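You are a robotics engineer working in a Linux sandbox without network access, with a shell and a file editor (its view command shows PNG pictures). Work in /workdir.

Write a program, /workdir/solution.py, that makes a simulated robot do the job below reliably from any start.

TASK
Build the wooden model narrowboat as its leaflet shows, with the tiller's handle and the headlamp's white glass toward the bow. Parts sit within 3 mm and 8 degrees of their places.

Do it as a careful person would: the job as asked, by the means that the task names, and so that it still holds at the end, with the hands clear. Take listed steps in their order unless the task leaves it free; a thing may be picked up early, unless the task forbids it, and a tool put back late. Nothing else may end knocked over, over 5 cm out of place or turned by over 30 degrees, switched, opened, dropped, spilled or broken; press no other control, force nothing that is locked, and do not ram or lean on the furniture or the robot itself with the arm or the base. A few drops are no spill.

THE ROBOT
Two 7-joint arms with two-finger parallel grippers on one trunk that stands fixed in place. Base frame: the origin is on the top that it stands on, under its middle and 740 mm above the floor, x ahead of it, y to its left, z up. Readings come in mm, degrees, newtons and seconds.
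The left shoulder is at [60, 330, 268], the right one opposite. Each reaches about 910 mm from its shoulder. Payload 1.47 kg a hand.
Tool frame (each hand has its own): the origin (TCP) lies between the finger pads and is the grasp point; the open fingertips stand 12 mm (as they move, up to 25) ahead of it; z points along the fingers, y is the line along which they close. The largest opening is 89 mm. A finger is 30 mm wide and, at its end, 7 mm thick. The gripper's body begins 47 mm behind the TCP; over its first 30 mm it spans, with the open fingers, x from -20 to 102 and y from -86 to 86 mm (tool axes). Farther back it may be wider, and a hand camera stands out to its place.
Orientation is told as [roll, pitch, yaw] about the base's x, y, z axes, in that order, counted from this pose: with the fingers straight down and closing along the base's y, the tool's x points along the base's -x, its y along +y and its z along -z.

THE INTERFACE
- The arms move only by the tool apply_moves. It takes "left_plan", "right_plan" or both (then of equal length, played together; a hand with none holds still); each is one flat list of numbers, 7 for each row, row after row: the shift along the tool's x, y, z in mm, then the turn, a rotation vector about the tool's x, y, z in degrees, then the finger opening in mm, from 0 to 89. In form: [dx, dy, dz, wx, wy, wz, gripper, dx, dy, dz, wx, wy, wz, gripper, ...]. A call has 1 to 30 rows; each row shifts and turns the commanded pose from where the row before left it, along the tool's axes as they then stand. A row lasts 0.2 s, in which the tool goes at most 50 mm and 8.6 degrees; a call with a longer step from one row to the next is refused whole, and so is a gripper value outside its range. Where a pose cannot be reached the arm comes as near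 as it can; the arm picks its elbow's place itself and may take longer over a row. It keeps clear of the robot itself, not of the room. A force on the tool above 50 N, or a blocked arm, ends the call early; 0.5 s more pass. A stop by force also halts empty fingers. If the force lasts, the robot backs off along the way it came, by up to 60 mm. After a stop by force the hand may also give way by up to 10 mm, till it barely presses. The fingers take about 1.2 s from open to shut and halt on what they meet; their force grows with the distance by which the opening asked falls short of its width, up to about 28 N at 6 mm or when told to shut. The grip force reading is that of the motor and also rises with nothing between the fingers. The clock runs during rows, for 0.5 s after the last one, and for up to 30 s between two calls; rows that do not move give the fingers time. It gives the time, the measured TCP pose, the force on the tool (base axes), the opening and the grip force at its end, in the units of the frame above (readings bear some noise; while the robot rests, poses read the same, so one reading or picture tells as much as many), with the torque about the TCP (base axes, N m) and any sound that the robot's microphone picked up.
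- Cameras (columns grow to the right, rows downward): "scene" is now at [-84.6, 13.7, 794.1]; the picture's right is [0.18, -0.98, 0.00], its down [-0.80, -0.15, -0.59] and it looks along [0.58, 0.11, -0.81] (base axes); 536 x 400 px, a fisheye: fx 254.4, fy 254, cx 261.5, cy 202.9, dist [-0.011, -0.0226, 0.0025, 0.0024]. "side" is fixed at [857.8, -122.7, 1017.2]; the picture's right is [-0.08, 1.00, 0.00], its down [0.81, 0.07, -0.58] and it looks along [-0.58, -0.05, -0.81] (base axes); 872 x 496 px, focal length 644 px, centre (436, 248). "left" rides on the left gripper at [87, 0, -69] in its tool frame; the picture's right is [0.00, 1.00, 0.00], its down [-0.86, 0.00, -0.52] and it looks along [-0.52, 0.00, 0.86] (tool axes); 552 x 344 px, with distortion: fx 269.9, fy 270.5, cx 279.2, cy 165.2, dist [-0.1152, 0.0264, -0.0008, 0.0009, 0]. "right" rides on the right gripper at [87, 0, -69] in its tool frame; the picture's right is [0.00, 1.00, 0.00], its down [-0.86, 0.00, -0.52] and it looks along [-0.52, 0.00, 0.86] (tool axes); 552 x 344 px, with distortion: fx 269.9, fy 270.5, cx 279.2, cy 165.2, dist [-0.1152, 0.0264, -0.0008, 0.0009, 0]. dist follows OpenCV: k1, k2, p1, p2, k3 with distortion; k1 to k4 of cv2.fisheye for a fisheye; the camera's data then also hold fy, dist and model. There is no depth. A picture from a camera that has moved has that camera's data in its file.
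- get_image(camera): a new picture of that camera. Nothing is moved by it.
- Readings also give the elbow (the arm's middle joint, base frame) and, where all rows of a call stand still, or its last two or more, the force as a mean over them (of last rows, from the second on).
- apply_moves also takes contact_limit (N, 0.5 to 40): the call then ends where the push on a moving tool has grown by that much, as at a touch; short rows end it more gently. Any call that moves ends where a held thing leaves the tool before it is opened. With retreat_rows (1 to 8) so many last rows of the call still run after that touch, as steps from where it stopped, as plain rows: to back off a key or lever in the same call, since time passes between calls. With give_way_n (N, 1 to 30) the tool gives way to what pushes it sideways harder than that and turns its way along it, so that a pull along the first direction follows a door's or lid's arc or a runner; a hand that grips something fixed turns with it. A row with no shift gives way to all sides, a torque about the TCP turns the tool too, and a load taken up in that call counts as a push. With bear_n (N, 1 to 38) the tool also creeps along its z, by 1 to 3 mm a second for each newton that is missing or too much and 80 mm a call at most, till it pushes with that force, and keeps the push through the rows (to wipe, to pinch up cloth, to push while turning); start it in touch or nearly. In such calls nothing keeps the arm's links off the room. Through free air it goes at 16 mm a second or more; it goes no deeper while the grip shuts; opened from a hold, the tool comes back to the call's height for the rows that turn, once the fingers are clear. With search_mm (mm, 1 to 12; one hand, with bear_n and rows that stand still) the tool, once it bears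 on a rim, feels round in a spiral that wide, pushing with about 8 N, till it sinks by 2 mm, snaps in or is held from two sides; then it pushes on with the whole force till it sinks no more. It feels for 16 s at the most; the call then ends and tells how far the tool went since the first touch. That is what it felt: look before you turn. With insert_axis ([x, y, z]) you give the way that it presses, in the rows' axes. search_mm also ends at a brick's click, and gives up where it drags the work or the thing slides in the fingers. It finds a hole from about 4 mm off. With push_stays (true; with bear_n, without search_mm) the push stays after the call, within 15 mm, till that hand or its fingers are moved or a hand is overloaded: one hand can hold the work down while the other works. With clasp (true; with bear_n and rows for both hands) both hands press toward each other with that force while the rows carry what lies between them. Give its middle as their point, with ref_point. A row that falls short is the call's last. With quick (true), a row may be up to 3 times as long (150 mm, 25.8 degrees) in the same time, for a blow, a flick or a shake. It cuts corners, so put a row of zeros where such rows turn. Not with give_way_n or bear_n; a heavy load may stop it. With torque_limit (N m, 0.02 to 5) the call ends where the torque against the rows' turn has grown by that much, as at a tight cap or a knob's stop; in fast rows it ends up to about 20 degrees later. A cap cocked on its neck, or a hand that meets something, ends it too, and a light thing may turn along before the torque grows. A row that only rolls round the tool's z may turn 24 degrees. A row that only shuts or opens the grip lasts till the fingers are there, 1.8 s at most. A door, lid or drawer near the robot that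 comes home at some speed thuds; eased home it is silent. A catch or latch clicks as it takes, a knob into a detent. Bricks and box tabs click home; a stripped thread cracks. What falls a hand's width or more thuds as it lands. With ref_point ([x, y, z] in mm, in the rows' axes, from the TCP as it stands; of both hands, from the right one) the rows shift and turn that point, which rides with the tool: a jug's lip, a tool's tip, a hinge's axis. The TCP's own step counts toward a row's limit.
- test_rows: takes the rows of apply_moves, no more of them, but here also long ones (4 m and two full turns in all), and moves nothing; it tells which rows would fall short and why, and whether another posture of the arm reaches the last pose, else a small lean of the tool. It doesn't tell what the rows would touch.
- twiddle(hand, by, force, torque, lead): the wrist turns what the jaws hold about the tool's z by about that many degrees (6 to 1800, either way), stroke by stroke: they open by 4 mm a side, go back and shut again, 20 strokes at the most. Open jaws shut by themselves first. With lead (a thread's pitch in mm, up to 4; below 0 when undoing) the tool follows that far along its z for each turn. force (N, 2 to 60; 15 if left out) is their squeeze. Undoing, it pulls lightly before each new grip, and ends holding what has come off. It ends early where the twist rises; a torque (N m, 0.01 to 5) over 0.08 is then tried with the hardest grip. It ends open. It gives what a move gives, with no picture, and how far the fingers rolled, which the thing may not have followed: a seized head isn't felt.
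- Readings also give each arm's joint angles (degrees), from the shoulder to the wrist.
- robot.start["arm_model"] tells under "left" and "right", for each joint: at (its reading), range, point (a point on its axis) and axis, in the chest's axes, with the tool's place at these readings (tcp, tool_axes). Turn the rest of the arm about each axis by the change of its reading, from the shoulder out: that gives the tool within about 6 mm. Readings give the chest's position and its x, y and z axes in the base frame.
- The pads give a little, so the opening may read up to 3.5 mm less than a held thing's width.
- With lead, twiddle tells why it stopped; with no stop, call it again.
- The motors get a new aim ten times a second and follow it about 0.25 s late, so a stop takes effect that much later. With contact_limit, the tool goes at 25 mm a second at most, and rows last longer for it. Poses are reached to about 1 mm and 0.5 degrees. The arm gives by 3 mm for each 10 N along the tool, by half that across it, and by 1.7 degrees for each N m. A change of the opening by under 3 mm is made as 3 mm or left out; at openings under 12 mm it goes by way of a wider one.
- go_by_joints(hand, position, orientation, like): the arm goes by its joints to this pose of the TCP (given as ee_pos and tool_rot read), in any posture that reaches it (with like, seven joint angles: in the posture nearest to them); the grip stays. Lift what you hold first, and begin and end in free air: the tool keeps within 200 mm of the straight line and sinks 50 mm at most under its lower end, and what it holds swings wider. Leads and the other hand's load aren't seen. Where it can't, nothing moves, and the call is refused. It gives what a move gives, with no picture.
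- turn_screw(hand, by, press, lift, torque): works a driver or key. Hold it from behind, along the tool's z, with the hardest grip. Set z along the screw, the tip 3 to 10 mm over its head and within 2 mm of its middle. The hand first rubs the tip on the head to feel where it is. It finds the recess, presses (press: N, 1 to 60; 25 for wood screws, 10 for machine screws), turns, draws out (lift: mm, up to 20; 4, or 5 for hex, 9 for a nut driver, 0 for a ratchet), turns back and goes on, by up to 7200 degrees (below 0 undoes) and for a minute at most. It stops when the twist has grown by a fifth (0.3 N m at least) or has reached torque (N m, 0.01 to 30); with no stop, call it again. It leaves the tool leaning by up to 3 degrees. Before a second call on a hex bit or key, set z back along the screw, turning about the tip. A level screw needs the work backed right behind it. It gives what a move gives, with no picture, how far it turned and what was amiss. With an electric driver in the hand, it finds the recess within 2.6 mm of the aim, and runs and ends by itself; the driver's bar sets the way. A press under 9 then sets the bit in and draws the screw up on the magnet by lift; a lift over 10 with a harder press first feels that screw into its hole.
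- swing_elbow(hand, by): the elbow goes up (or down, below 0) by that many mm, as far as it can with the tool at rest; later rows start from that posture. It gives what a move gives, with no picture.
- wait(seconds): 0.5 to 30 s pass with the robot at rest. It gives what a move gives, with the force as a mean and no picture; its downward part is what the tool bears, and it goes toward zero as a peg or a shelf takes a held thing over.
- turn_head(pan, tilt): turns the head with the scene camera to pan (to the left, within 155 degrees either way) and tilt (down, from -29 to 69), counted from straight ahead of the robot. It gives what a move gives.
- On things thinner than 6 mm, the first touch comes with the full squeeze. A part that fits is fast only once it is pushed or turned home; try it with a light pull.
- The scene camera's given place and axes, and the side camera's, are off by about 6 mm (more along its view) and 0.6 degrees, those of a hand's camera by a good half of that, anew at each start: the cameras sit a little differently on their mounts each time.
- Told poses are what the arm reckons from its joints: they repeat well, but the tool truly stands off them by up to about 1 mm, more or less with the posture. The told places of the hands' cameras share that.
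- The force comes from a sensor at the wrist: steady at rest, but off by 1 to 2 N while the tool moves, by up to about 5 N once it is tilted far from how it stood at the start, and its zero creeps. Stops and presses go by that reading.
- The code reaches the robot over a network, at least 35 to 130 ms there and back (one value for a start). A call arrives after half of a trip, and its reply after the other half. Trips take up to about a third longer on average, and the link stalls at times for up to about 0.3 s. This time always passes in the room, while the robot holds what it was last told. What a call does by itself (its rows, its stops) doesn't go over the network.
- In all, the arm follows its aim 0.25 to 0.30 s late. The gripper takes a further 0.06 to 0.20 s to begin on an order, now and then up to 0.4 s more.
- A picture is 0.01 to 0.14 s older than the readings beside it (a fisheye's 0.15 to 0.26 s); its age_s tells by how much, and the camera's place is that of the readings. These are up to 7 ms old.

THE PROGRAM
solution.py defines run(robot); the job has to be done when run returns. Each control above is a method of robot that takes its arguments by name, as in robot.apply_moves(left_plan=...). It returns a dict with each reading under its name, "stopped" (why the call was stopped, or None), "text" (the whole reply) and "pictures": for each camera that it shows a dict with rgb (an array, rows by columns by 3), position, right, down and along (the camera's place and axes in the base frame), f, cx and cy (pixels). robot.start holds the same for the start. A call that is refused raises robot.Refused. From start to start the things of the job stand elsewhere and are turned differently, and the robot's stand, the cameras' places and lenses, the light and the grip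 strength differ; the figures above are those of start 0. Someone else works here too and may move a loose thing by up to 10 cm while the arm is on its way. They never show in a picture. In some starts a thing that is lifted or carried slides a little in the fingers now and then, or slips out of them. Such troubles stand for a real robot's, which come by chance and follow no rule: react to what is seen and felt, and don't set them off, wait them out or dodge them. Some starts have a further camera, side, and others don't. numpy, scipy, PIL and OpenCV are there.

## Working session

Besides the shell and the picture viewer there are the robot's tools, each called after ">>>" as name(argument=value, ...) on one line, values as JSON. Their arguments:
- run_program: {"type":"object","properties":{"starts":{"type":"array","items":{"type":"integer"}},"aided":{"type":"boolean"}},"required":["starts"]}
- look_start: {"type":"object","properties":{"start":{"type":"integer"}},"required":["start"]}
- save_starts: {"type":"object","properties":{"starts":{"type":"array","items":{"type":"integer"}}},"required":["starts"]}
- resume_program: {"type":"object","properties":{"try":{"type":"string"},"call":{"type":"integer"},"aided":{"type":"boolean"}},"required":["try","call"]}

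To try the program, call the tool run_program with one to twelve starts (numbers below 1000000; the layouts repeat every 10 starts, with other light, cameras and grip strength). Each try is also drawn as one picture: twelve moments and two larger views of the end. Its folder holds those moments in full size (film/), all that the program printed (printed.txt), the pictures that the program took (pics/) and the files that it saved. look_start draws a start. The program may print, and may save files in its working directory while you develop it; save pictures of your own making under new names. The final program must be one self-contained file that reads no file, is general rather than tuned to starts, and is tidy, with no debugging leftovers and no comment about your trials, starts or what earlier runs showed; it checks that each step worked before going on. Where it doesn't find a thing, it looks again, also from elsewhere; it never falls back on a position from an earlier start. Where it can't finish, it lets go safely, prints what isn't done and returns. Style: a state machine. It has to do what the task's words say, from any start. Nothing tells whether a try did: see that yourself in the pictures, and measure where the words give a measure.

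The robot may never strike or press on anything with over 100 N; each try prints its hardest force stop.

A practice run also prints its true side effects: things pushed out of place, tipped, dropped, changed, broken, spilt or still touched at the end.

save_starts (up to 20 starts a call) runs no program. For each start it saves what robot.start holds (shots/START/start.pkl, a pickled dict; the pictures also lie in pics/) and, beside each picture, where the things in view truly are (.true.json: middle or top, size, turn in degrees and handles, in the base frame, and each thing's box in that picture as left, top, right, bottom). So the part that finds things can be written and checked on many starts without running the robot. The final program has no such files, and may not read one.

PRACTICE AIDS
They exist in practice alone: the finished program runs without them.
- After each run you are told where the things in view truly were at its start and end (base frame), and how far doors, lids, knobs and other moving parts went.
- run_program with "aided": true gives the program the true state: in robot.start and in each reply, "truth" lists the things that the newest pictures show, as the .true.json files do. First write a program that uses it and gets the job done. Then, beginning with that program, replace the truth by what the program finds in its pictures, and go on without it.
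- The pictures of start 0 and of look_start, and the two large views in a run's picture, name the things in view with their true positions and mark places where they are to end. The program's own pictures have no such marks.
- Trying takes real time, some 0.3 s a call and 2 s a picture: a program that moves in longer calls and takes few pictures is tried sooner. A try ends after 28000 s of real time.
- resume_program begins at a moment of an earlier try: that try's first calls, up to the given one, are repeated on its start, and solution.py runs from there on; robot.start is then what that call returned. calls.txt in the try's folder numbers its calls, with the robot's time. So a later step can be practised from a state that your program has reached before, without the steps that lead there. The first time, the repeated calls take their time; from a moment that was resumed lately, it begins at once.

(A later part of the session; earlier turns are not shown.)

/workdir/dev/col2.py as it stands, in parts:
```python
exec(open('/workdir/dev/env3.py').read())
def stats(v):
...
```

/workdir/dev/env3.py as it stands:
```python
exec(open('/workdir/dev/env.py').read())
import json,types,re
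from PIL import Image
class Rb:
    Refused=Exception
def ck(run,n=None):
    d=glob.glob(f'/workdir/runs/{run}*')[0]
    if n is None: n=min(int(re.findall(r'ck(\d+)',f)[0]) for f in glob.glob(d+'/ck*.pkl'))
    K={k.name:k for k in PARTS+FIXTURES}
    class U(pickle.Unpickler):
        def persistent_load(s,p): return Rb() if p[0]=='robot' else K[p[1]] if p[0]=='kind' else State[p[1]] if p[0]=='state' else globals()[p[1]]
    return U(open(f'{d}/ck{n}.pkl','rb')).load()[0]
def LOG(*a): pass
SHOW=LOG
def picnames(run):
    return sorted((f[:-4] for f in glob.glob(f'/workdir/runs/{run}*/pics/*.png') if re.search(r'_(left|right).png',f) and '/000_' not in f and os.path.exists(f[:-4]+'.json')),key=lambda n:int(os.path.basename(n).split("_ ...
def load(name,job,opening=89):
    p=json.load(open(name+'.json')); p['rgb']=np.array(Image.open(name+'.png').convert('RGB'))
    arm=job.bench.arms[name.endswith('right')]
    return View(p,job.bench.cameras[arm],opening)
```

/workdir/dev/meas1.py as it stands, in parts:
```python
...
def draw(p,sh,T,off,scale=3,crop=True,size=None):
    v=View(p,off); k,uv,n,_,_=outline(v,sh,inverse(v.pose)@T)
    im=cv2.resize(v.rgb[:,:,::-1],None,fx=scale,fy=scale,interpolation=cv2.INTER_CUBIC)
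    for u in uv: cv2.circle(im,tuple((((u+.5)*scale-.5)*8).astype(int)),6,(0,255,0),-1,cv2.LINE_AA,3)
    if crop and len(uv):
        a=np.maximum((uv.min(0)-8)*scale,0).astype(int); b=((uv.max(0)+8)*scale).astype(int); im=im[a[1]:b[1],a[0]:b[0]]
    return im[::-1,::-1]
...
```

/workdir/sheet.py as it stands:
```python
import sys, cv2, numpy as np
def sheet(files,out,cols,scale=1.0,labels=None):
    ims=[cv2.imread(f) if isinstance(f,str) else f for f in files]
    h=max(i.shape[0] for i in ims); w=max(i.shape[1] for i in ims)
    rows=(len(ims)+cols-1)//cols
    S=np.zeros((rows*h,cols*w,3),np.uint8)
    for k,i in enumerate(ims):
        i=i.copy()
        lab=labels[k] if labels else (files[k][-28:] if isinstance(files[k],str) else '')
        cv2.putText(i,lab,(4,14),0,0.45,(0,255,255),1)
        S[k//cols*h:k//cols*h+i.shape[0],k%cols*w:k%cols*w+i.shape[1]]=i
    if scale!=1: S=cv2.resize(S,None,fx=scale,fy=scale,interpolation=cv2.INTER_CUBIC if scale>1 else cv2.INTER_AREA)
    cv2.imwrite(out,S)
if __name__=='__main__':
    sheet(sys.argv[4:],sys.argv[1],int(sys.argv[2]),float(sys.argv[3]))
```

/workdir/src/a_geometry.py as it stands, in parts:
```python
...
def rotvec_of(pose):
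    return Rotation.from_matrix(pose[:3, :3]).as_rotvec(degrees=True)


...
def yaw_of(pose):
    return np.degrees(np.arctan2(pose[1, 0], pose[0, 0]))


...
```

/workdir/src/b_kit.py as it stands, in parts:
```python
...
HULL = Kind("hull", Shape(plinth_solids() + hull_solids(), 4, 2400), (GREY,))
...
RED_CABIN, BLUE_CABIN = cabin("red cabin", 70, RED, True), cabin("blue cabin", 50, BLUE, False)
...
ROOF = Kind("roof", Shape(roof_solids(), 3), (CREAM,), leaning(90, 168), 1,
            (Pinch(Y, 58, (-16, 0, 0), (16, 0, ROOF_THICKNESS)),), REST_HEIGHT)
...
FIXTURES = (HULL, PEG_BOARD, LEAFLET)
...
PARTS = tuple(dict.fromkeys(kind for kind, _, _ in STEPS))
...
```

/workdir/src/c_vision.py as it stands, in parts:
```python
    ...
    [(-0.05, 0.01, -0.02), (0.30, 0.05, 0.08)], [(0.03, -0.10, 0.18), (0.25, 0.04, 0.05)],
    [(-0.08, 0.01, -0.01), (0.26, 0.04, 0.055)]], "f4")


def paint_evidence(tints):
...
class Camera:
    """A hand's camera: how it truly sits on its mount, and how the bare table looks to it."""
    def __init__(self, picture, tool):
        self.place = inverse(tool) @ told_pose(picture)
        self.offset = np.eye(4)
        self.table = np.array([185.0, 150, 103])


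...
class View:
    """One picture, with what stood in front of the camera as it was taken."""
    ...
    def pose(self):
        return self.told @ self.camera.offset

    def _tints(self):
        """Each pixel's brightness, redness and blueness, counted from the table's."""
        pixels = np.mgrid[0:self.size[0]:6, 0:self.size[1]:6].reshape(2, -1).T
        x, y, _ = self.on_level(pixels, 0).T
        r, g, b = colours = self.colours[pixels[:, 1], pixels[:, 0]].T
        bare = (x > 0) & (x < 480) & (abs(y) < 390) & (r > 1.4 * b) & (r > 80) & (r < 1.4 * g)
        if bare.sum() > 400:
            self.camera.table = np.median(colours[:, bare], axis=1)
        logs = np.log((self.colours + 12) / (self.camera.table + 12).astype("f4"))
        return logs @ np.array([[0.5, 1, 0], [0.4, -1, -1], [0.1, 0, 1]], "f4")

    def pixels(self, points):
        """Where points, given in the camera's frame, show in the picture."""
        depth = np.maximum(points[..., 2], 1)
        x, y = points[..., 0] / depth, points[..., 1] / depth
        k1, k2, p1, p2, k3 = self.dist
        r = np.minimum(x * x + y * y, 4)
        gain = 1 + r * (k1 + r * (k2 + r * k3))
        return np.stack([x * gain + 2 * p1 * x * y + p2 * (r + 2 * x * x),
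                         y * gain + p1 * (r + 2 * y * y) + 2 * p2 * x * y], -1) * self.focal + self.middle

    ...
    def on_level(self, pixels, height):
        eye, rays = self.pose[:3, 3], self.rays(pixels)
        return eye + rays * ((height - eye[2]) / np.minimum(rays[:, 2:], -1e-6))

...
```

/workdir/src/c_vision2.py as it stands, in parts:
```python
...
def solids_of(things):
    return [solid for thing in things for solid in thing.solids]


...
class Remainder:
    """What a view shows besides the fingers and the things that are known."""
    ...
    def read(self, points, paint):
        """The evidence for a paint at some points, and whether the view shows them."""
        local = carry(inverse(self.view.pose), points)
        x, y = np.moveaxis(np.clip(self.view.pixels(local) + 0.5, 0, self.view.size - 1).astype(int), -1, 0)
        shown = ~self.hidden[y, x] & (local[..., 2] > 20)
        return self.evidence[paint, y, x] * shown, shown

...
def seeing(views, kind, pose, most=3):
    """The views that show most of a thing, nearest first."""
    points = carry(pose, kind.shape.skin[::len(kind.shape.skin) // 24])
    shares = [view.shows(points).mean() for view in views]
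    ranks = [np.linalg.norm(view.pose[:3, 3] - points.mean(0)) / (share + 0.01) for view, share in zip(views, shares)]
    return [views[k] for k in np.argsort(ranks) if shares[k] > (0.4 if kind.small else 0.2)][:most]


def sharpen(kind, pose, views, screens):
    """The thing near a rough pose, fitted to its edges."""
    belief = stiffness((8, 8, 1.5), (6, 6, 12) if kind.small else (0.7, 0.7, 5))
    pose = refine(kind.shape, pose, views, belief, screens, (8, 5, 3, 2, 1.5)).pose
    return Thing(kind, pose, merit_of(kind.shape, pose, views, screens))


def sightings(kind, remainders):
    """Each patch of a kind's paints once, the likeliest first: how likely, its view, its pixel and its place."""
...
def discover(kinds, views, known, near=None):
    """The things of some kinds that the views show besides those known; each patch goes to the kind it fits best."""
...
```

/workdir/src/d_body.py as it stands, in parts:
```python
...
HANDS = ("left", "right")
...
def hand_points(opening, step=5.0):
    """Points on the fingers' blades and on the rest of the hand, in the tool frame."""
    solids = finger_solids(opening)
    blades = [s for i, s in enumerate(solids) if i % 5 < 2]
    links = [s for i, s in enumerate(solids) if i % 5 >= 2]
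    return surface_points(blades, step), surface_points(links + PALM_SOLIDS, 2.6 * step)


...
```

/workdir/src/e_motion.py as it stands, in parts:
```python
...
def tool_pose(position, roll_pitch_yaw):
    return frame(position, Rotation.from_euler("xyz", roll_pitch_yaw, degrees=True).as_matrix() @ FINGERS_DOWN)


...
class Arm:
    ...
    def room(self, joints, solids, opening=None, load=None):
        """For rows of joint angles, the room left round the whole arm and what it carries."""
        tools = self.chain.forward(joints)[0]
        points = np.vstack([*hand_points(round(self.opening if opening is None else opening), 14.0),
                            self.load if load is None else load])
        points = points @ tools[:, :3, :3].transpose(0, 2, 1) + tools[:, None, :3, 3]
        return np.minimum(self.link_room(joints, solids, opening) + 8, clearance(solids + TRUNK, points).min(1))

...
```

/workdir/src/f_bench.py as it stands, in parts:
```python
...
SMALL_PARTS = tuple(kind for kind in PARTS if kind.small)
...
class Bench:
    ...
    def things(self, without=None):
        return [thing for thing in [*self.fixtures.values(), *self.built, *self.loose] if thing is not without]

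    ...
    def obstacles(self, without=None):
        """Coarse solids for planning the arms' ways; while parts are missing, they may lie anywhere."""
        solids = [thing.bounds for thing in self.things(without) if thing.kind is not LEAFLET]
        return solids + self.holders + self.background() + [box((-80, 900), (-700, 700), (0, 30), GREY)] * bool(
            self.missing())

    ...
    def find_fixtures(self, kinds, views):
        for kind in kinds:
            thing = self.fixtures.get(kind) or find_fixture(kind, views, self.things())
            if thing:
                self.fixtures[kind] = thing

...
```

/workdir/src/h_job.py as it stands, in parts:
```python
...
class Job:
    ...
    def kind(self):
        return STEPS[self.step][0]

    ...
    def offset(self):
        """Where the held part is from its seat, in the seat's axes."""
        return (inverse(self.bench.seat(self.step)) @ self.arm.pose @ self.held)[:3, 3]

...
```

```bash
cd /workdir && cat dev/env2.py dev/p1.py; python - <<'E'
import json,glob
f=sorted(glob.glob('shots/1/pics/*.true.json')); print(f)
for g in f[-2:]:
    for t in json.load(open(g))[:30] if isinstance(json.load(open(g)),list) else json.load(open(g))['things']:
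        print(str(t)[:230])
E
```

```text
exec(open('/workdir/dev/env.py').read())
NAME={'model hull':HULL,'red cabin':RED_CABIN,'blue cabin':BLUE_CABIN,'green cabin':GREEN_CABIN,'cabin roof':ROOF,'model chimney':CHIMNEY,'model water can':CAN,'mushroom vent':VENT,'model life ring':RING,'model tiller':TILLER,'bow board':BOW_BOARD,'model headlamp':LAMP,'model boat leaflet':LEAFLET,'peg board':PEG_BOARD}
class Rb: pass
def world(st,rng):
    start=pickle.load(open(f'/workdir/shots/{st}/start.pkl','rb')); rb=Rb(); rb.start=start; B=Bench(rb); T=[]
    for s in pickle.load(open(glob.glob(f'/workdir/runs/00[78]_start{st}/survey.pkl')[0],'rb')):
        T+=[t for t in s['truth'] if t not in T]
    for t in T:
        k=NAME.get(t['name']); c=np.array(t['centre'])
        if not k: continue
        R=turn(Z*t['yaw'])
        if t['tilt']>60: R=turn(Z*rng.uniform(0,360))@k.rests[1+(k is TILLER)*rng.integers(2)]
        elif t['tilt']>10: R=R@turn(Y*t['tilt'])
        P=frame(c-R[:3,:3]@k.shape.centre,R[:3,:3]); P=k.grounded(P,t['foot_top_z'][0])
        if k is LEAFLET: P=flat(*c[:2],t['yaw']+90)@frame((-t['size'][1]/2,0,0))
        th=Thing(k,P)
        if k in FIXTURES: B.fixtures[k]=th
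        else: B.loose.append(th)
        if k is ROOF: B.holders=moved([block(245,64,0,12,GREY)],flat(*c[:2],t['yaw']))
    return B
exec(open('/workdir/dev/env2.py').read())
for st in map(int,sys.argv[2:]):
    B=world(st,np.random.default_rng(int(sys.argv[1])+st)); out=[]
    for kind,x,z in STEPS:
        th=next(t for t in B.loose if t.kind is kind); t0=time.time()
        targets=[B.hull.pose@frame((x,0,z))@s for s in kind.turns]
        p=Planner(B,th,targets,[]).plan()
        if p: out.append(f"{kind.name[:4]} {p.arm.hand[0]}{p.cost:.0f} {angle_between((p.take.pose@p.hold)[:3,2],-Z):.0f}/{angle_between((p.leave.pose@p.hold)[:3,2],-Z):.0f}"+('' if p.seated else f' DET{"R"*p.pinch.rough}{p.leave.pose[:2,3].round().astype(int)}')+f" {time.time()-t0:.0f}s")
        else: out.append(f"{kind.name[:4]} NONE{th.centre[:2].round().astype(int)} {time.time()-t0:.0f}s")
        B.loose.remove(th); B.built.append(Thing(kind,targets[0]))
    print(st,'|'.join(out),flush=True)
['shots/1/pics/000_left.true.json', 'shots/1/pics/000_right.true.json', 'shots/1/pics/000_scene.true.json', 'shots/1/pics/000_side.true.json']
{'name': 'model hull', 'centre': [205.0, 80.0, 26.0], 'size': [420.0, 100.0, 51.0], 'yaw': -90.0, 'tilt': 0, 'foot_top_z': [0.0, 51.0], 'box': [184, 257, 315, 300]}
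{'name': 'red cabin', 'centre': [408.0, 454.0, 21.0], 'size': [70.0, 56.0, 42.0], 'yaw': -66.0, 'tilt': 0, 'foot_top_z': [0.0, 42.0], 'box': [155, 204, 175, 225]}
{'name': 'blue cabin', 'centre': [282.0, 543.0, 17.0], 'size': [50.0, 56.0, 34.0], 'yaw': -70.0, 'tilt': 0, 'foot_top_z': [0.0, 34.0], 'box': [126, 228, 142, 248]}
{'name': 'green cabin', 'centre': [229.0, 377.0, 21.0], 'size': [119.0, 56.0, 42.0], 'yaw': -15.0, 'tilt': 0, 'foot_top_z': [0.0, 42.0], 'box': [150, 239, 184, 279]}
{'name': 'cabin roof', 'centre': [322.0, 109.0, 21.0], 'size': [245.0, 58.0, 17.0], 'yaw': 87.0, 'tilt': 0, 'foot_top_z': [12.0, 29.0], 'box': [210, 232, 283, 260]}
{'name': 'model chimney', 'centre': [97.0, -151.0, 7.0], 'size': [14.0, 14.0, 44.0], 'yaw': 116.0, 'tilt': 90, 'foot_top_z': [-1.0, 15.0], 'box': [314, 310, 323, 325]}
{'name': 'model water can', 'centre': [322.0, -56.0, 10.0], 'size': [21.0, 21.0, 34.0], 'yaw': -78.0, 'tilt': 92, 'foot_top_z': [-2.0, 23.0]}
{'name': 'mushroom vent', 'centre': [372.0, -215.0, 12.0], 'size': [20.0, 20.0, 23.0], 'yaw': -169.0, 'tilt': 0, 'foot_top_z': [0.0, 23.0]}
{'name': 'mushroom vent', 'centre': [58.0, -229.0, 12.0], 'size': [20.0, 20.0, 23.0], 'yaw': -53.0, 'tilt': 0, 'foot_top_z': [0.0, 23.0], 'box': [338, 326, 345, 333]}
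{'name': 'model life ring', 'centre': [330.0, -410.0, 5.0], 'size': [33.0, 33.0, 9.0], 'yaw': 158.0, 'tilt': 0, 'foot_top_z': [0.0, 9.0], 'box': [382, 252, 392, 262]}
{'name': 'model tiller', 'centre': [367.0, -281.0, 6.0], 'size': [34.0, 12.0, 59.0], 'yaw': 168.0, 'tilt': 90, 'foot_top_z': [0.0, 12.0], 'box': [347, 240, 363, 249]}
{'name': 'bow board', 'centre': [207.0, -379.0, 32.0], 'size': [8.0, 52.0, 49.0], 'yaw': -92.0, 'tilt': 0, 'foot_top_z': [7.0, 56.0], 'box': [381, 279, 389, 295]}
{'name': 'model headlamp', 'centre': [110.0, -41.0, 18.0], 'size': [15.0, 16.0, 36.0], 'yaw': 164.0, 'tilt': 0, 'foot_top_z': [0.0, 36.0]}
{'name': 'black relay', 'centre': [570.0, -220.0, 26.0], 'size': [28.0, 28.0, 37.0], 'yaw': 0.0, 'tilt': 0, 'foot_top_z': [7.0, 44.0], 'box': [334, 192, 342, 203]}
{'name': 'model boat leaflet', 'centre': [489.0, 127.0, 133.0], 'size': [420.0, 193.0, 265.0], 'yaw': -92.0, 'tilt': 0, 'foot_top_z': [0.0, 265.0], 'box': [190, 147, 314, 237]}
{'name': 'grey relay', 'centre': [570.0, -310.0, 26.0], 'size': [28.0, 28.0, 37.0], 'yaw': 0.0, 'tilt': 0, 'foot_top_z': [7.0, 44.0], 'box': [355, 195, 363, 204]}
{'name': 'model hull', 'centre': [205.0, 80.0, 26.0], 'size': [420.0, 100.0, 51.0], 'yaw': -90.0, 'tilt': 0, 'foot_top_z': [0.0, 51.0], 'box': [330, 199, 540, 309]}
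{'name': 'red cabin', 'centre': [408.0, 454.0, 21.0], 'size': [70.0, 56.0, 42.0], 'yaw': -66.0, 'tilt': 0, 'foot_top_z': [0.0, 42.0], 'box': [546, 391, 601, 444]}
{'name': 'blue cabin', 'centre': [282.0, 543.0, 17.0], 'size': [50.0, 56.0, 34.0], 'yaw': -70.0, 'tilt': 0, 'foot_top_z': [0.0, 34.0], 'box': [639, 359, 682, 408]}
{'name': 'green cabin', 'centre': [229.0, 377.0, 21.0], 'size': [119.0, 56.0, 42.0], 'yaw': -15.0, 'tilt': 0, 'foot_top_z': [0.0, 42.0], 'box': [533, 283, 607, 351]}
{'name': 'cabin roof', 'centre': [322.0, 109.0, 21.0], 'size': [245.0, 58.0, 17.0], 'yaw': 87.0, 'tilt': 0, 'foot_top_z': [12.0, 29.0], 'box': [345, 250, 475, 331]}
{'name': 'model chimney', 'centre': [97.0, -151.0, 7.0], 'size': [14.0, 14.0, 44.0], 'yaw': 116.0, 'tilt': 90, 'foot_top_z': [-1.0, 15.0], 'box': [364, 176, 374, 190]}
{'name': 'model water can', 'centre': [322.0, -56.0, 10.0], 'size': [21.0, 21.0, 34.0], 'yaw': -78.0, 'tilt': 92, 'foot_top_z': [-2.0, 23.0], 'box': [328, 249, 343, 264]}
{'name': 'mushroom vent', 'centre': [372.0, -215.0, 12.0], 'size': [20.0, 20.0, 23.0], 'yaw': -169.0, 'tilt': 0, 'foot_top_z': [0.0, 23.0]}
{'name': 'mushroom vent', 'centre': [58.0, -229.0, 12.0], 'size': [20.0, 20.0, 23.0], 'yaw': -53.0, 'tilt': 0, 'foot_top_z': [0.0, 23.0], 'box': [347, 158, 356, 168]}
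{'name': 'model life ring', 'centre': [330.0, -410.0, 5.0], 'size': [33.0, 33.0, 9.0], 'yaw': 158.0, 'tilt': 0, 'foot_top_z': [0.0, 9.0], 'box': [197, 194, 215, 206]}
{'name': 'model tiller', 'centre': [367.0, -281.0, 6.0], 'size': [34.0, 12.0, 59.0], 'yaw': 168.0, 'tilt': 90, 'foot_top_z': [0.0, 12.0], 'box': [221, 224, 244, 242]}
{'name': 'bow board', 'centre': [207.0, -379.0, 32.0], 'size': [8.0, 52.0, 49.0], 'yaw': -92.0, 'tilt': 0, 'foot_top_z': [7.0, 56.0], 'box': [246, 156, 267, 178]}
{'name': 'model headlamp', 'centre': [110.0, -41.0, 18.0], 'size': [15.0, 16.0, 36.0], 'yaw': 164.0, 'tilt': 0, 'foot_top_z': [0.0, 36.0], 'box': [402, 190, 411, 206]}
{'name': 'black relay', 'centre': [570.0, -220.0, 26.0], 'size': [28.0, 28.0, 37.0], 'yaw': 0.0, 'tilt': 0, 'foot_top_z': [7.0, 44.0], 'box': [152, 283, 180, 309]}
{'name': 'model boat leaflet', 'centre': [489.0, 127.0, 133.0], 'size': [420.0, 193.0, 265.0], 'yaw': -92.0, 'tilt': 0, 'foot_top_z': [0.0, 265.0], 'box': [197, 203, 503, 485]}
{'name': 'grey relay', 'centre': [570.0, -310.0, 26.0], 'size': [28.0, 28.0, 37.0], 'yaw': 0.0, 'tilt': 0, 'foot_top_z': [7.0, 44.0], 'box': [119, 263, 147, 288]}
```

```bash
cd /workdir && ls runs/016_start32 | grep -v -E "^o[0-9]|^ck"; grep -n -i -B2 -A1 "refus" runs/016_start32/calls.txt | cut -c1-330 | head -20; sed -n 128,133p runs/016_start32/calls.txt | cut -c1-330
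```

```text
calls.txt
film
film.png
log.txt
pics
printed.txt
solution.py
128 244.9 s wait
129 245.0 s get_image
130 256.2 s go_by_joints
131 258.1 s go_by_joints
132 263.9 s go_by_joints
133 265.8 s go_by_joints
```

>>> save_starts(starts=[100,101,102,103,104,105,106,107,108,109,110,111,112,113,114,115,116,117,118,119])

```text
shots/100: start.pkl, pics/000_scene.true.json, pics/000_right.true.json, pics/000_left.true.json, pics/000_side.true.json
shots/101: start.pkl, pics/000_scene.true.json, pics/000_right.true.json, pics/000_left.true.json, pics/000_side.true.json
shots/102: start.pkl, pics/000_scene.true.json, pics/000_right.true.json, pics/000_left.true.json, pics/000_side.true.json
shots/103: start.pkl, pics/000_scene.true.json, pics/000_right.true.json, pics/000_left.true.json, pics/000_side.true.json
shots/104: start.pkl, pics/000_scene.true.json, pics/000_right.true.json, pics/000_left.true.json, pics/000_side.true.json
shots/105: start.pkl, pics/000_scene.true.json, pics/000_right.true.json, pics/000_left.true.json, pics/000_side.true.json
shots/106: start.pkl, pics/000_scene.true.json, pics/000_right.true.json, pics/000_left.true.json, pics/000_side.true.json
shots/107: start.pkl, pics/000_scene.true.json, pics/000_right.true.json, pics/000_left.true.json, pics/000_side.true.json
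shots/108: start.pkl, pics/000_scene.true.json, pics/000_right.true.json, pics/000_left.true.json, pics/000_side.true.json
shots/109: start.pkl, pics/000_scene.true.json, pics/000_right.true.json, pics/000_left.true.json, pics/000_side.true.json
shots/110: start.pkl, pics/000_scene.true.json, pics/000_right.true.json, pics/000_left.true.json, pics/000_side.true.json
shots/111: start.pkl, pics/000_scene.true.json, pics/000_right.true.json, pics/000_left.true.json, pics/000_side.true.json
shots/112: start.pkl, pics/000_scene.true.json, pics/000_right.true.json, pics/000_left.true.json, pics/000_side.true.json
shots/113: start.pkl, pics/000_scene.true.json, pics/000_right.true.json, pics/000_left.true.json, pics/000_side.true.json
shots/114: start.pkl, pics/000_scene.true.json, pics/000_right.true.json, pics/000_left.true.json, pics/000_side.true.json
shots/115: start.pkl, pics/000_scene.true.json, pics/000_right.true.json, pics/000_left.true.json, pics/000_side.true.json
shots/116: start.pkl, pics/000_scene.true.json, pics/000_right.true.json, pics/000_left.true.json, pics/000_side.true.json
shots/117: start.pkl, pics/000_scene.true.json, pics/000_right.true.json, pics/000_left.true.json, pics/000_side.true.json
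shots/118: start.pkl, pics/000_scene.true.json, pics/000_right.true.json, pics/000_left.true.json, pics/000_side.true.json
shots/119: start.pkl, pics/000_scene.true.json, pics/000_right.true.json, pics/000_left.true.json, pics/000_side.true.json
```

>>> save_starts(starts=[120,121,122,123,124,125,126,127,128,129,130,131,132,133,134,135,136,137,138,139])

```text
shots/120: start.pkl, pics/000_scene.true.json, pics/000_right.true.json, pics/000_left.true.json, pics/000_side.true.json
shots/121: start.pkl, pics/000_scene.true.json, pics/000_right.true.json, pics/000_left.true.json, pics/000_side.true.json
shots/122: start.pkl, pics/000_scene.true.json, pics/000_right.true.json, pics/000_left.true.json, pics/000_side.true.json
shots/123: start.pkl, pics/000_scene.true.json, pics/000_right.true.json, pics/000_left.true.json, pics/000_side.true.json
shots/124: start.pkl, pics/000_scene.true.json, pics/000_right.true.json, pics/000_left.true.json, pics/000_side.true.json
shots/125: start.pkl, pics/000_scene.true.json, pics/000_right.true.json, pics/000_left.true.json, pics/000_side.true.json
shots/126: start.pkl, pics/000_scene.true.json, pics/000_right.true.json, pics/000_left.true.json, pics/000_side.true.json
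shots/127: start.pkl, pics/000_scene.true.json, pics/000_right.true.json, pics/000_left.true.json, pics/000_side.true.json
shots/128: start.pkl, pics/000_scene.true.json, pics/000_right.true.json, pics/000_left.true.json, pics/000_side.true.json
shots/129: start.pkl, pics/000_scene.true.json, pics/000_right.true.json, pics/000_left.true.json, pics/000_side.true.json
shots/130: start.pkl, pics/000_scene.true.json, pics/000_right.true.json, pics/000_left.true.json, pics/000_side.true.json
shots/131: start.pkl, pics/000_scene.true.json, pics/000_right.true.json, pics/000_left.true.json, pics/000_side.true.json
shots/132: start.pkl, pics/000_scene.true.json, pics/000_right.true.json, pics/000_left.true.json, pics/000_side.true.json
shots/133: start.pkl, pics/000_scene.true.json, pics/000_right.true.json, pics/000_left.true.json, pics/000_side.true.json
shots/134: start.pkl, pics/000_scene.true.json, pics/000_right.true.json, pics/000_left.true.json, pics/000_side.true.json
shots/135: start.pkl, pics/000_scene.true.json, pics/000_right.true.json, pics/000_left.true.json, pics/000_side.true.json
shots/136: start.pkl, pics/000_scene.true.json, pics/000_right.true.json, pics/000_left.true.json, pics/000_side.true.json
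shots/137: start.pkl, pics/000_scene.true.json, pics/000_right.true.json, pics/000_left.true.json, pics/000_side.true.json
shots/138: start.pkl, pics/000_scene.true.json, pics/000_right.true.json, pics/000_left.true.json, pics/000_side.true.json
shots/139: start.pkl, pics/000_scene.true.json, pics/000_right.true.json, pics/000_left.true.json, pics/000_side.true.json
```

```bash
cd /workdir && cat > dev/q1.py <<'E'
import pickle,numpy as np,cv2
rows=[]
for L in (0,2,5,7):
    ims=[]
    for st in (L,L+10,100+L,110+L,120+L,130+L):
        s=pickle.load(open(f'shots/{st}/start.pkl','rb')); im=cv2.resize(s['pictures']['left']['rgb'][::-1,::-1,::-1],None,fx=.5,fy=.5,interpolation=cv2.INTER_AREA); cv2.putText(im,str(st),(3,14),0,.5,(0,0,255),2); ims.append(im)
    rows.append(np.hstack(ims))
cv2.imwrite('v/a.png',np.vstack(rows))
for st in list(range(100,140,3)):
    s=pickle.load(open(f'shots/{st}/start.pkl','rb')); print(st,s['left_ee_pos'],s['right_ee_pos'],s['chest position'],list(s['pictures']))
E
python dev/q1.py
```

```text
100 [388.0, -52.4, 327.9] [185.8, -710.0, 271.4] [0.1, 0.0, 267.9] ['scene', 'right', 'left', 'side']
103 [452.3, 98.2, 252.8] [388.9, -251.1, 288.8] [0.1, 0.0, 267.9] ['scene', 'right', 'left', 'side']
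106 [388.5, -47.2, 313.0] [375.1, -507.7, 355.8] [-0.0, -0.0, 268.1] ['scene', 'right', 'left', 'side']
109 [535.1, 17.3, 290.6] [382.7, -372.3, 293.4] [0.1, -0.0, 268.0] ['scene', 'right', 'left', 'side']
112 [463.0, -6.4, 268.2] [68.1, -730.6, 334.4] [-0.1, -0.0, 267.9] ['scene', 'right', 'left', 'side']
115 [357.4, 294.4, 331.1] [378.2, -104.4, 336.2] [0.1, -0.1, 268.0] ['scene', 'right', 'left', 'side']
118 [470.7, 347.1, 264.6] [443.0, -134.4, 274.8] [-0.0, 0.1, 268.0] ['scene', 'right', 'left', 'side']
121 [362.8, 146.9, 329.9] [418.0, -198.3, 277.2] [-0.1, 0.2, 268.0] ['scene', 'right', 'left', 'side']
124 [527.1, 72.8, 352.3] [359.1, -292.2, 348.8] [0.2, 0.0, 268.0] ['scene', 'right', 'left', 'side']
127 [444.8, 128.3, 288.2] [461.1, -375.2, 307.5] [0.1, 0.0, 268.2] ['scene', 'right', 'left', 'side']
130 [384.3, -73.4, 335.6] [186.8, -710.1, 336.6] [-0.0, -0.2, 267.9] ['scene', 'right', 'left', 'side']
133 [376.0, 108.8, 294.3] [404.0, -226.0, 285.8] [0.0, 0.1, 267.9] ['scene', 'right', 'left', 'side']
136 [462.2, -27.6, 356.5] [351.4, -424.3, 353.7] [0.1, -0.0, 267.9] ['scene', 'right', 'left', 'side']
139 [385.8, 66.9, 322.8] [354.8, -296.7, 347.3] [0.2, -0.1, 268.0] ['scene', 'right', 'left', 'side']
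```

View /workdir/v/a.png

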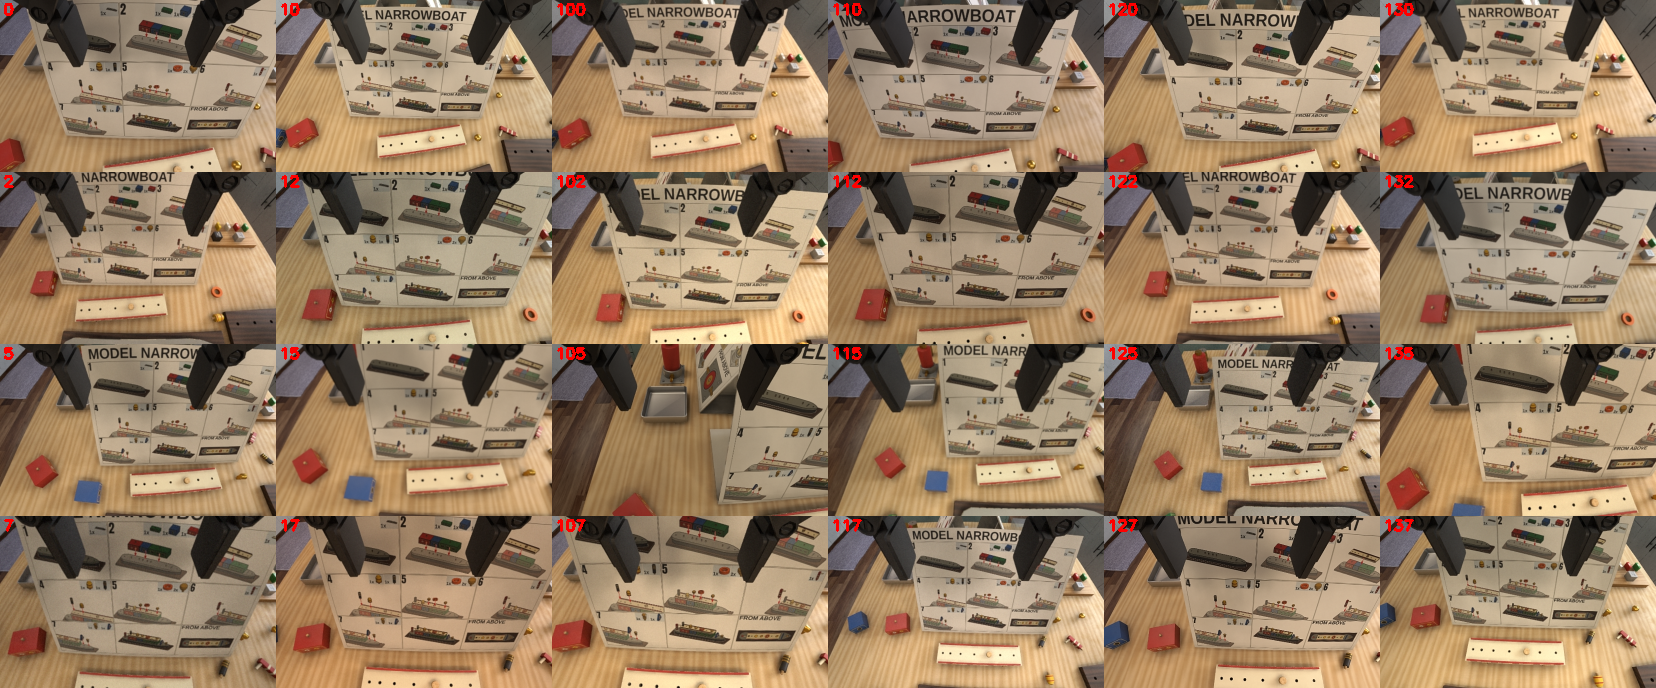

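```bash
cd /workdir && python - <<'E'
import re
p='src/c_vision.py'; s=open(p).read()
s=s.replace("""        self.table = np.array([185.0, 150, 103])
""","""        self.table = None
""")
a=s.index("    def _tints(self):"); b=s.index("    def pixels(self, points):")
s=s[:a]+'''    def _tints(self):
        """Each pixel's brightness, redness and blueness, counted from the table's."""
        tints = np.log(self.colours + 12) @ np.array([[0.5, 1, 0], [0.4, -1, -1], [0.1, 0, 1]], "f4")
        pixels = np.mgrid[0:self.size[0]:6, 0:self.size[1]:6].reshape(2, -1).T
        x, y, _ = self.on_level(pixels, 0).T
        ground = tints[pixels[:, 1], pixels[:, 0]][(x > 0) & (x < 390) & (abs(y) < 480)]
        known = self.camera.table is not None
        table = self.camera.table if known else TYPICAL_TABLE
        for spread in ((0.7, 0.1, 0.1),) * 2 if known else ((0.7, 0.25, 0.25), (0.5, 0.1, 0.1)):
            bare = (abs(ground - table) < spread).all(1)
            if bare.sum() > 300:
                table = self.camera.table = np.median(ground[bare], axis=0)
        return tints - table

'''+s[b:]
s=s.replace("""(0.26, 0.04, 0.055)]], "f4")
""","""(0.26, 0.04, 0.055)]], "f4")
TYPICAL_TABLE = np.array([5.15, 0.2, -0.35], "f4")
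""")
open(p,'w').write(s)
E
cat > dev/q2.py <<'E'
exec(open('/workdir/dev/env.py').read())
R=[]
for st in [*range(20),*range(100,140)]:
    s=pickle.load(open(f'shots/{st}/start.pkl','rb'))
    for h in HANDS:
        C=Camera(s['pictures'][h],tool_pose(s[h+'_ee_pos'],s[h+'_tool_rot'])); v=View(s['pictures'][h],C,89)
        if C.table is not None: R.append((st,h=='right',*C.table))
R=np.array(R); print(len(R)); print(np.percentile(R[:,2:],[0,5,25,50,75,95,100],axis=0))
for k in (2,3,4): print(R[np.argsort(R[:,k])[[0,1,-2,-1]]])
E
python dev/q2.py
```

```text
109
[[ 4.98  0.13 -0.39]
 [ 5.05  0.16 -0.36]
 [ 5.14  0.19 -0.34]
 [ 5.2   0.2  -0.33]
 [ 5.27  0.21 -0.31]
 [ 5.36  0.23 -0.28]
 [ 5.45  0.28 -0.2 ]]
[[116.     1.     4.98   0.21  -0.32]
 [  9.     0.     5.02   0.23  -0.37]
 [102.     1.     5.44   0.18  -0.29]
 [  8.     0.     5.45   0.16  -0.31]]
[[ 4.    1.    5.27  0.13 -0.27]
 [12.    0.    5.23  0.14 -0.28]
 [17.    0.    5.24  0.25 -0.33]
 [ 9.    1.    5.26  0.28 -0.38]]
[[101.     0.     5.15   0.22  -0.39]
 [ 13.     0.     5.14   0.23  -0.39]
 [  3.     1.     5.17   0.23  -0.24]
 [136.     1.     5.14   0.2   -0.2 ]]
```

```bash
cd /workdir && sed -i 's/TYPICAL_TABLE = np.array(\[5.15, 0.2, -0.35\]/TYPICAL_TABLE = np.array([5.2, 0.2, -0.33]/; s/((0.7, 0.25, 0.25), (0.5, 0.1, 0.1))/((0.7, 0.15, 0.15), (0.5, 0.1, 0.1))/' src/c_vision.py && cat > dev/q3.py <<'E'
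exec(open('/workdir/dev/env3.py').read())
run=sys.argv[1]; J=ck(run); B=J.bench
for c in B.cameras.values(): c.table=None
N=picnames(run)[:int(sys.argv[2])]; V=[]; ims=[]
for n in N:
    v=load(n,J); V.append(v)
    print(os.path.basename(n),v.pose[:3,3].round(),v.camera.table)
    im=np.clip(v.colours,0,255).astype('u1')[::-1,::-1,::-1]; im=cv2.resize(im,None,fx=.55,fy=.55,interpolation=cv2.INTER_AREA); cv2.putText(im,os.path.basename(n),(3,14),0,.5,(0,0,255),2); ims.append(im)
ims+=[0*ims[0]]*(-len(ims)%5); cv2.imwrite('v/a.png',np.vstack([np.hstack(ims[k:k+5]) for k in range(0,len(ims),5)]))
far=[v for v in V if v.pose[2,3]>330]
B.fixtures={HULL:B.hull}; B.loose=[]; B.find_fixtures(FIXTURES,far)
for k,t in B.fixtures.items(): print(k.name,t.centre,yaw_of(t.pose),t.merit)
for t in discover([k for k in PARTS if not k.small],far,B.things()): print(t.kind.name,t.centre,t.merit); B.loose.append(t)
R=[Remainder(v,B.things()) for v in far]
for k in SMALL_PARTS: print(k.name,[(round(float(f),2),s[:2].round().tolist()) for f,_,_,s in sightings(k,R)])
E
python dev/q3.py 016_start32 20; python - <<'E'
import json
T=[]
for c in ('scene','side'):
    for t in json.load(open(f'/workdir/shots/2/pics/000_{c}.true.json')):
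        if (t['name'],t['centre']) not in T: T.append((t['name'],t['centre']))
print(T)
E
```

```text
009_left [268. 129. 401.] [ 5.01  0.21 -0.34]
017_left [325. 460. 407.] [ 4.97  0.2  -0.33]
022_left [208. 633. 387.] [ 5.    0.2  -0.31]
028_left [252.  59. 401.] [ 5.    0.21 -0.34]
032_left [303. 131. 175.] [ 5.01  0.21 -0.33]
044_left [ 128. -222.  176.] [ 5.16  0.2  -0.32]
047_left [ 223. -294.  187.] [ 5.15  0.2  -0.33]
069_right [ 265. -130.  411.] [ 5.08  0.31 -0.39]
077_right [ 323. -461.  418.] [ 5.09  0.31 -0.39]
082_right [ 210. -635.  397.] [ 5.02  0.3  -0.38]
088_right [256. -57. 411.] [ 5.09  0.31 -0.4 ]
093_right [311. -58. 180.] [ 4.98  0.31 -0.4 ]
105_right [ 142. -161.  183.] [ 5.22  0.29 -0.36]
108_right [ 229. -143.  196.] [ 5.11  0.3  -0.38]
112_right [ 303. -397.  136.] [ 5.06  0.3  -0.38]
115_right [ 286. -462.  137.] [ 5.11  0.3  -0.39]
118_right [ 237. -510.  136.] [ 5.04  0.3  -0.39]
123_right [ 134. -423.  185.] [ 5.16  0.29 -0.37]
126_right [ 186. -423.  185.] [ 4.97  0.29 -0.36]
131_right [ 107. -468.  185.] [ 5.17  0.29 -0.37]
hull [264.23 -88.4   25.48] -90.49489856223883 0.0
peg board [ 289.89 -425.28    8.72] -89.78191956595565 0.8530308409450151
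leaflet [522.05 -49.62 134.62] -0.15346153265858464 0.7785245077557282
green cabin [212.29 222.77  19.5 ] 0.8741984490480946
blue cabin [120.62 -11.27  20.4 ] 0.8247263384741051
red cabin [447.51 209.85  21.15] 0.7515026739453421
roof [377.12 -31.65  15.55] 0.6981810430886375
chimney [(0.94, [159.0, -468.0]), (0.92, [107.0, -202.0]), (0.88, [344.0, -296.0]), (0.81, [174.0, -399.0]), (0.41, [588.0, -511.0]), (0.29, [117.0, -564.0]), (0.22, [676.0, 355.0]), (0.13, [382.0, -63.0]), (0.11, [668.0, -336.0]), (0.1, [677.0, -452.0])]
water can [(0.96, [159.0, -468.0]), (0.87, [345.0, -295.0]), (0.82, [174.0, -399.0]), (0.31, [621.0, -323.0]), (0.17, [116.0, -562.0]), (0.14, [113.0, -209.0])]
life ring [(0.84, [418.0, -318.0]), (0.18, [346.0, 64.0]), (0.16, [347.0, 41.0]), (0.12, [400.0, 45.0])]
vent [(0.97, [174.0, -399.0]), (0.91, [155.0, -466.0]), (0.69, [344.0, -296.0]), (0.42, [116.0, -208.0]), (0.37, [117.0, -564.0]), (0.16, [382.0, -63.0]), (0.13, [593.0, -310.0]), (0.13, [668.0, -336.0]), (0.13, [677.0, -452.0])]
tiller [(0.22, [277.0, -582.0])]
headlamp [(0.93, [159.0, -468.0]), (0.87, [344.0, -296.0]), (0.82, [174.0, -399.0]), (0.34, [116.0, -208.0]), (0.29, [117.0, -564.0]), (0.18, [679.0, -312.0]), (0.13, [382.0, -63.0]), (0.11, [668.0, -336.0]), (0.1, [677.0, -452.0])]
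bow board [(0.86, [257.0, -494.0]), (0.4, [259.0, -535.0])]Traceback (most recent call last):
  File "<stdin>", line 5, in <module>
TypeError: string indices must be integers, not 'str'
```

View /workdir/v/a.png

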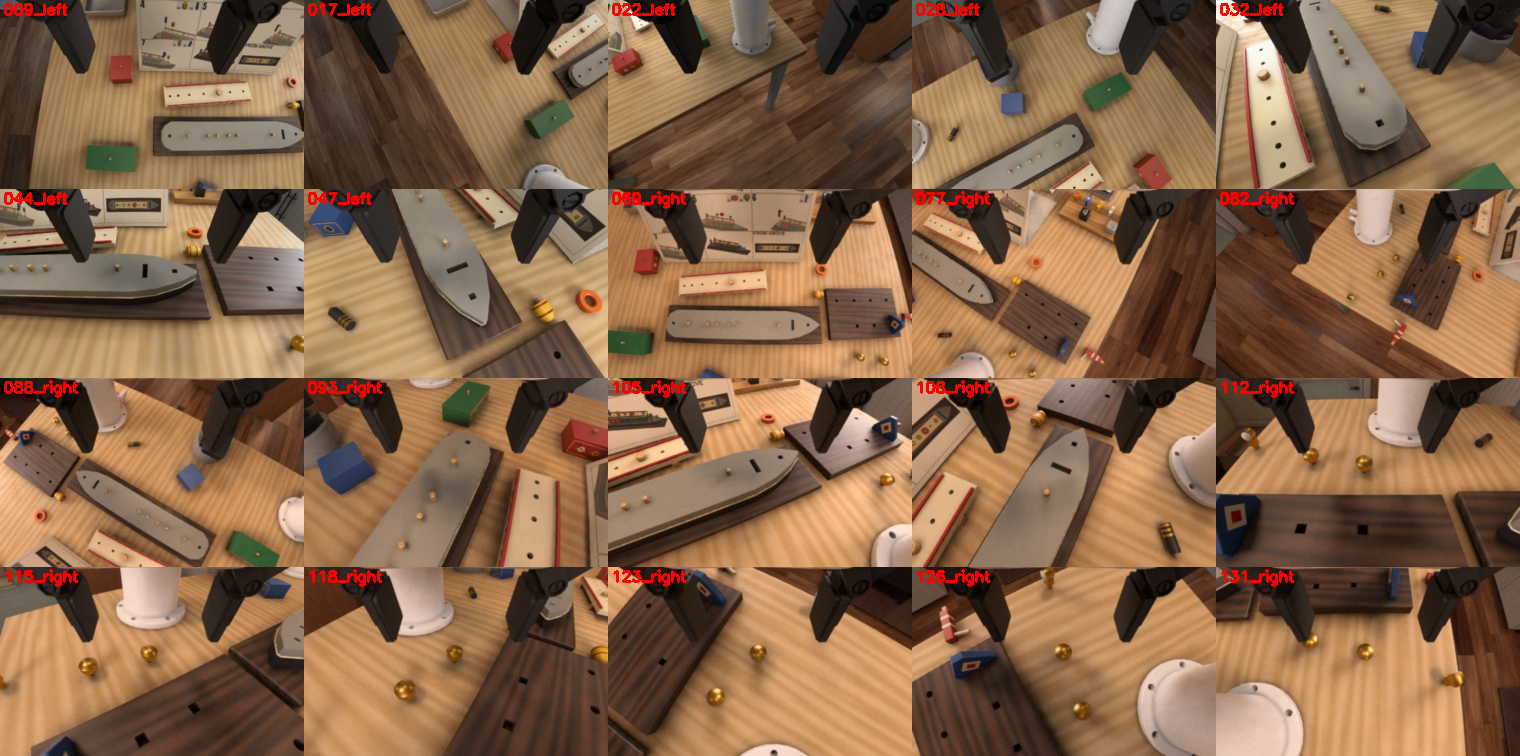

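```bash
cd /workdir && cat >> dev/env3.py <<'E'
def truth(layout):
    T=[]
    for f in glob.glob(f'/workdir/shots/{layout}/pics/*.true.json')+glob.glob(f'/workdir/shots/{10+layout}/pics/*.true.json'):
        for t in json.load(open(f))['things']:
            t.pop('box',None)
            if t not in T: T.append(t)
    return T
E
cat > dev/q4.py <<'E'
exec(open('/workdir/dev/env3.py').read())
for t in truth(2): print(t['name'],t['centre'],t['yaw'],t['tilt'],end=' | ')
J=ck('016_start32'); B=J.bench
for a,c in B.cameras.items(): c.table=None; print(a.hand,c.offset[:3,3],rotvec_of(c.offset))
V=[load(n,J) for n in picnames('016_start32')[:14]]
far=[v for v in V if v.pose[2,3]>330]
B.fixtures={HULL:B.hull}; B.loose=[]; B.find_fixtures(FIXTURES,far)
F=discover([BLUE_CABIN,ROOF],far,B.things()); ims=[]
for t in F:
    print(t.kind.name,t.centre,rotvec_of(t.pose),t.merit)
    for v in seeing(far,t.kind,t.pose): ims.append(draw(v,[(t.kind.shape,t.pose)],4))
    for z in (0,12):
        P=t.pose.copy(); P[2,3]=z; u=sharpen(t.kind,P,seeing(far,t.kind,P),solids_of(B.things())); print('   ',z,u.centre,u.merit)
sheet(ims,'v/a.png',3) if 0 else None
H=max(i.shape[0] for i in ims); cv2.imwrite('v/a.png',cv2.resize(np.hstack([np.pad(i,((0,H-i.shape[0]),(0,4),(0,0))) for i in ims]),None,fx=.6,fy=.6))
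E
python dev/q4.py; grep calibrated runs/016_start32/log.txt
```

```text
model hull [264.0, -89.0, 26.0] -91.0 0 | red cabin [445.0, 209.0, 21.0] -177.0 0 | blue cabin [117.0, -11.0, 17.0] -24.0 0 | green cabin [212.0, 222.0, 21.0] -92.0 0 | cabin roof [376.0, -31.0, 21.0] -86.0 0 | model chimney [104.0, -197.0, 7.0] -145.0 90 | model water can [345.0, -296.0, 10.0] -167.0 92 | mushroom vent [159.0, -467.0, 12.0] -51.0 0 | mushroom vent [174.0, -398.0, 12.0] 112.0 0 | model life ring [420.0, -318.0, 5.0] -89.0 0 | model tiller [265.0, -587.0, 6.0] 173.0 90 | bow board [255.0, -503.0, 32.0] -90.0 0 | model headlamp [123.0, -568.0, 18.0] 8.0 0 | model boat leaflet [543.0, -50.0, 133.0] -91.0 0 | roof rest [376.0, -31.0, 6.0] -86.0 0 | large orange fuse [674.0, -315.0, 23.0] -90.0 0 | left [-0.01  3.8   4.44] [ 0.05  0.12 -0.48]
right [ 0.48  3.1  -5.75] [ 0.07  0.05 -0.14]
blue cabin [120.62 -11.27  20.4 ] [ -0.53  -0.03 156.05] 0.8247263384741051
    0 [120.7  -11.25  20.52] 0.8272172072156514
    12 [121.42 -11.16  22.51] 0.7577997542830611
roof [377.12 -31.65  15.55] [  0.14   0.04 -85.68] 0.6981810430886375
    0 [375.17 -30.5   19.03] 0.6990693516798641
    12 [375.08 -30.63  19.44] 0.695801896870193
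   32 c38 calibrated left <-0.01 3.80 4.44 | 0.05 0.12 -0.48> <264.81 -89.46 -0.06 | 0.15 0.02 -90.35>
   70 c87 calibrated right <0.48 3.10 -5.75 | 0.07 0.05 -0.14> <264.22 -88.38 0.23 | 0.01 0.04 -90.49>
```

View /workdir/v/a.png

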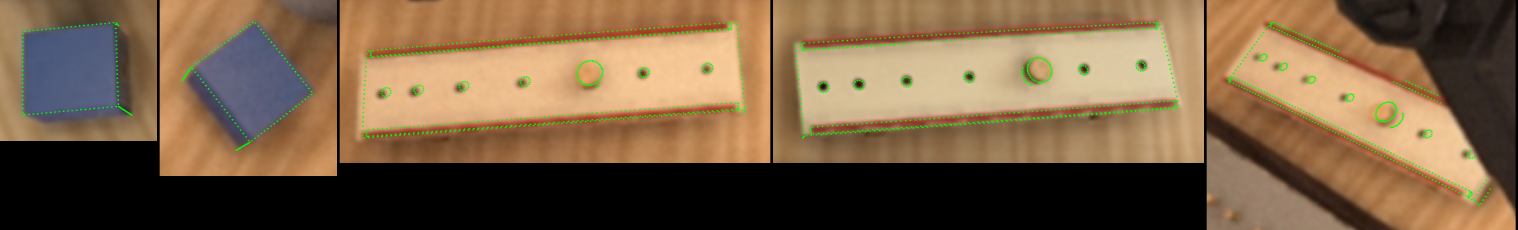

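```bash
cd /workdir && tail -22 runs/016_start31/log.txt | cut -c1-200; tail -5 runs/016_start31/calls.txt; cat > dev/q5.py <<'E'
exec(open('/workdir/dev/env3.py').read())
J=ck('016_start31',max(int(re.findall(r'ck(\d+)',f)[0]) for f in glob.glob('/workdir/runs/016_start31/ck*'))); B=J.bench
for a in B.arms: print(a.hand,a.pose[:3,3],a.joints)
a=B.arms[1]; S=B.obstacles()
for n in (1,10,30):
    t=time.time()
    for _ in range(10): a.room(np.tile(a.joints,(n,1)),S)
    print(n,(time.time()-t)*100,'ms')
print([len(p) for p in hand_points(89,14.0)],a.park_pose[:3,3],a.chain.limits.T)
E
python dev/q5.py
```

```text
 1730 c1519 no plan bow board@[207.00 -378.40 32.20]t1m0.66
 1730 c1519 == CHOOSE bow board t=2396
 1730 c1519 == SEARCH bow board t=2396
 1764 c1542 stock (water can@[305.80 -55.50 9.50]t92m0.00 bow board@[207.50 -378.10 32.50]t1m0.54) missing ()
 1764 c1542 == CHOOSE bow board t=2460
 1764 c1542 == PLAN bow board t=2460
 1806 c1542 no plan bow board@[207.50 -378.10 32.50]t1m0.54
 1806 c1542 == CHOOSE bow board t=2460
 1806 c1542 == SEARCH bow board t=2460
 1845 c1566 stock (water can@[305.80 -55.50 9.50]t92m0.00 bow board@[202.80 -378.40 32.60]t1m0.74) missing ()
 1845 c1566 == CHOOSE bow board t=2528
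 1845 c1566 == PLAN bow board t=2528
 1880 c1566 no plan bow board@[202.80 -378.40 32.60]t1m0.74
 1880 c1566 == CHOOSE bow board t=2528
 1880 c1566 == SEARCH bow board t=2528
 1912 c1586 stock (water can@[305.80 -55.50 9.50]t92m0.00 bow board@[202.40 -378.60 32.10]t0m0.65) missing ()
 1912 c1586 == CHOOSE bow board t=2588
 1912 c1586 == PLAN bow board t=2588
 1953 c1586 no plan bow board@[202.40 -378.60 32.10]t0m0.65
 1953 c1586 == CHOOSE bow board t=2588
 1953 c1586 == REVIEW bow board t=2588
 1953 c1586 == FINISH bow board t=2588
1581 2584.2 s get_image
1582 2585.4 s go_by_joints
1583 2586.8 s go_by_joints
1584 2587.8 s wait
1585 2587.9 s get_image
left [ 198.5 -370.3   80.1] [ 77.   52.3  -0.4  65.8   9.7  53.7 131.8]
right [-340.7 -415.7  568.6] [-162.9   11.8   -7.5   40.4    2.   127.9   -1.1]
1 2.9378175735473633 ms
10 7.3493242263793945 ms
30 17.811155319213867 ms
[128, 130] [-341.67 -415.37  568.66] [[-175.  -75. -110.    0. -140.  -50. -175.]
 [ 175.  105.  110.  180.  140.  175.  175.]]
```

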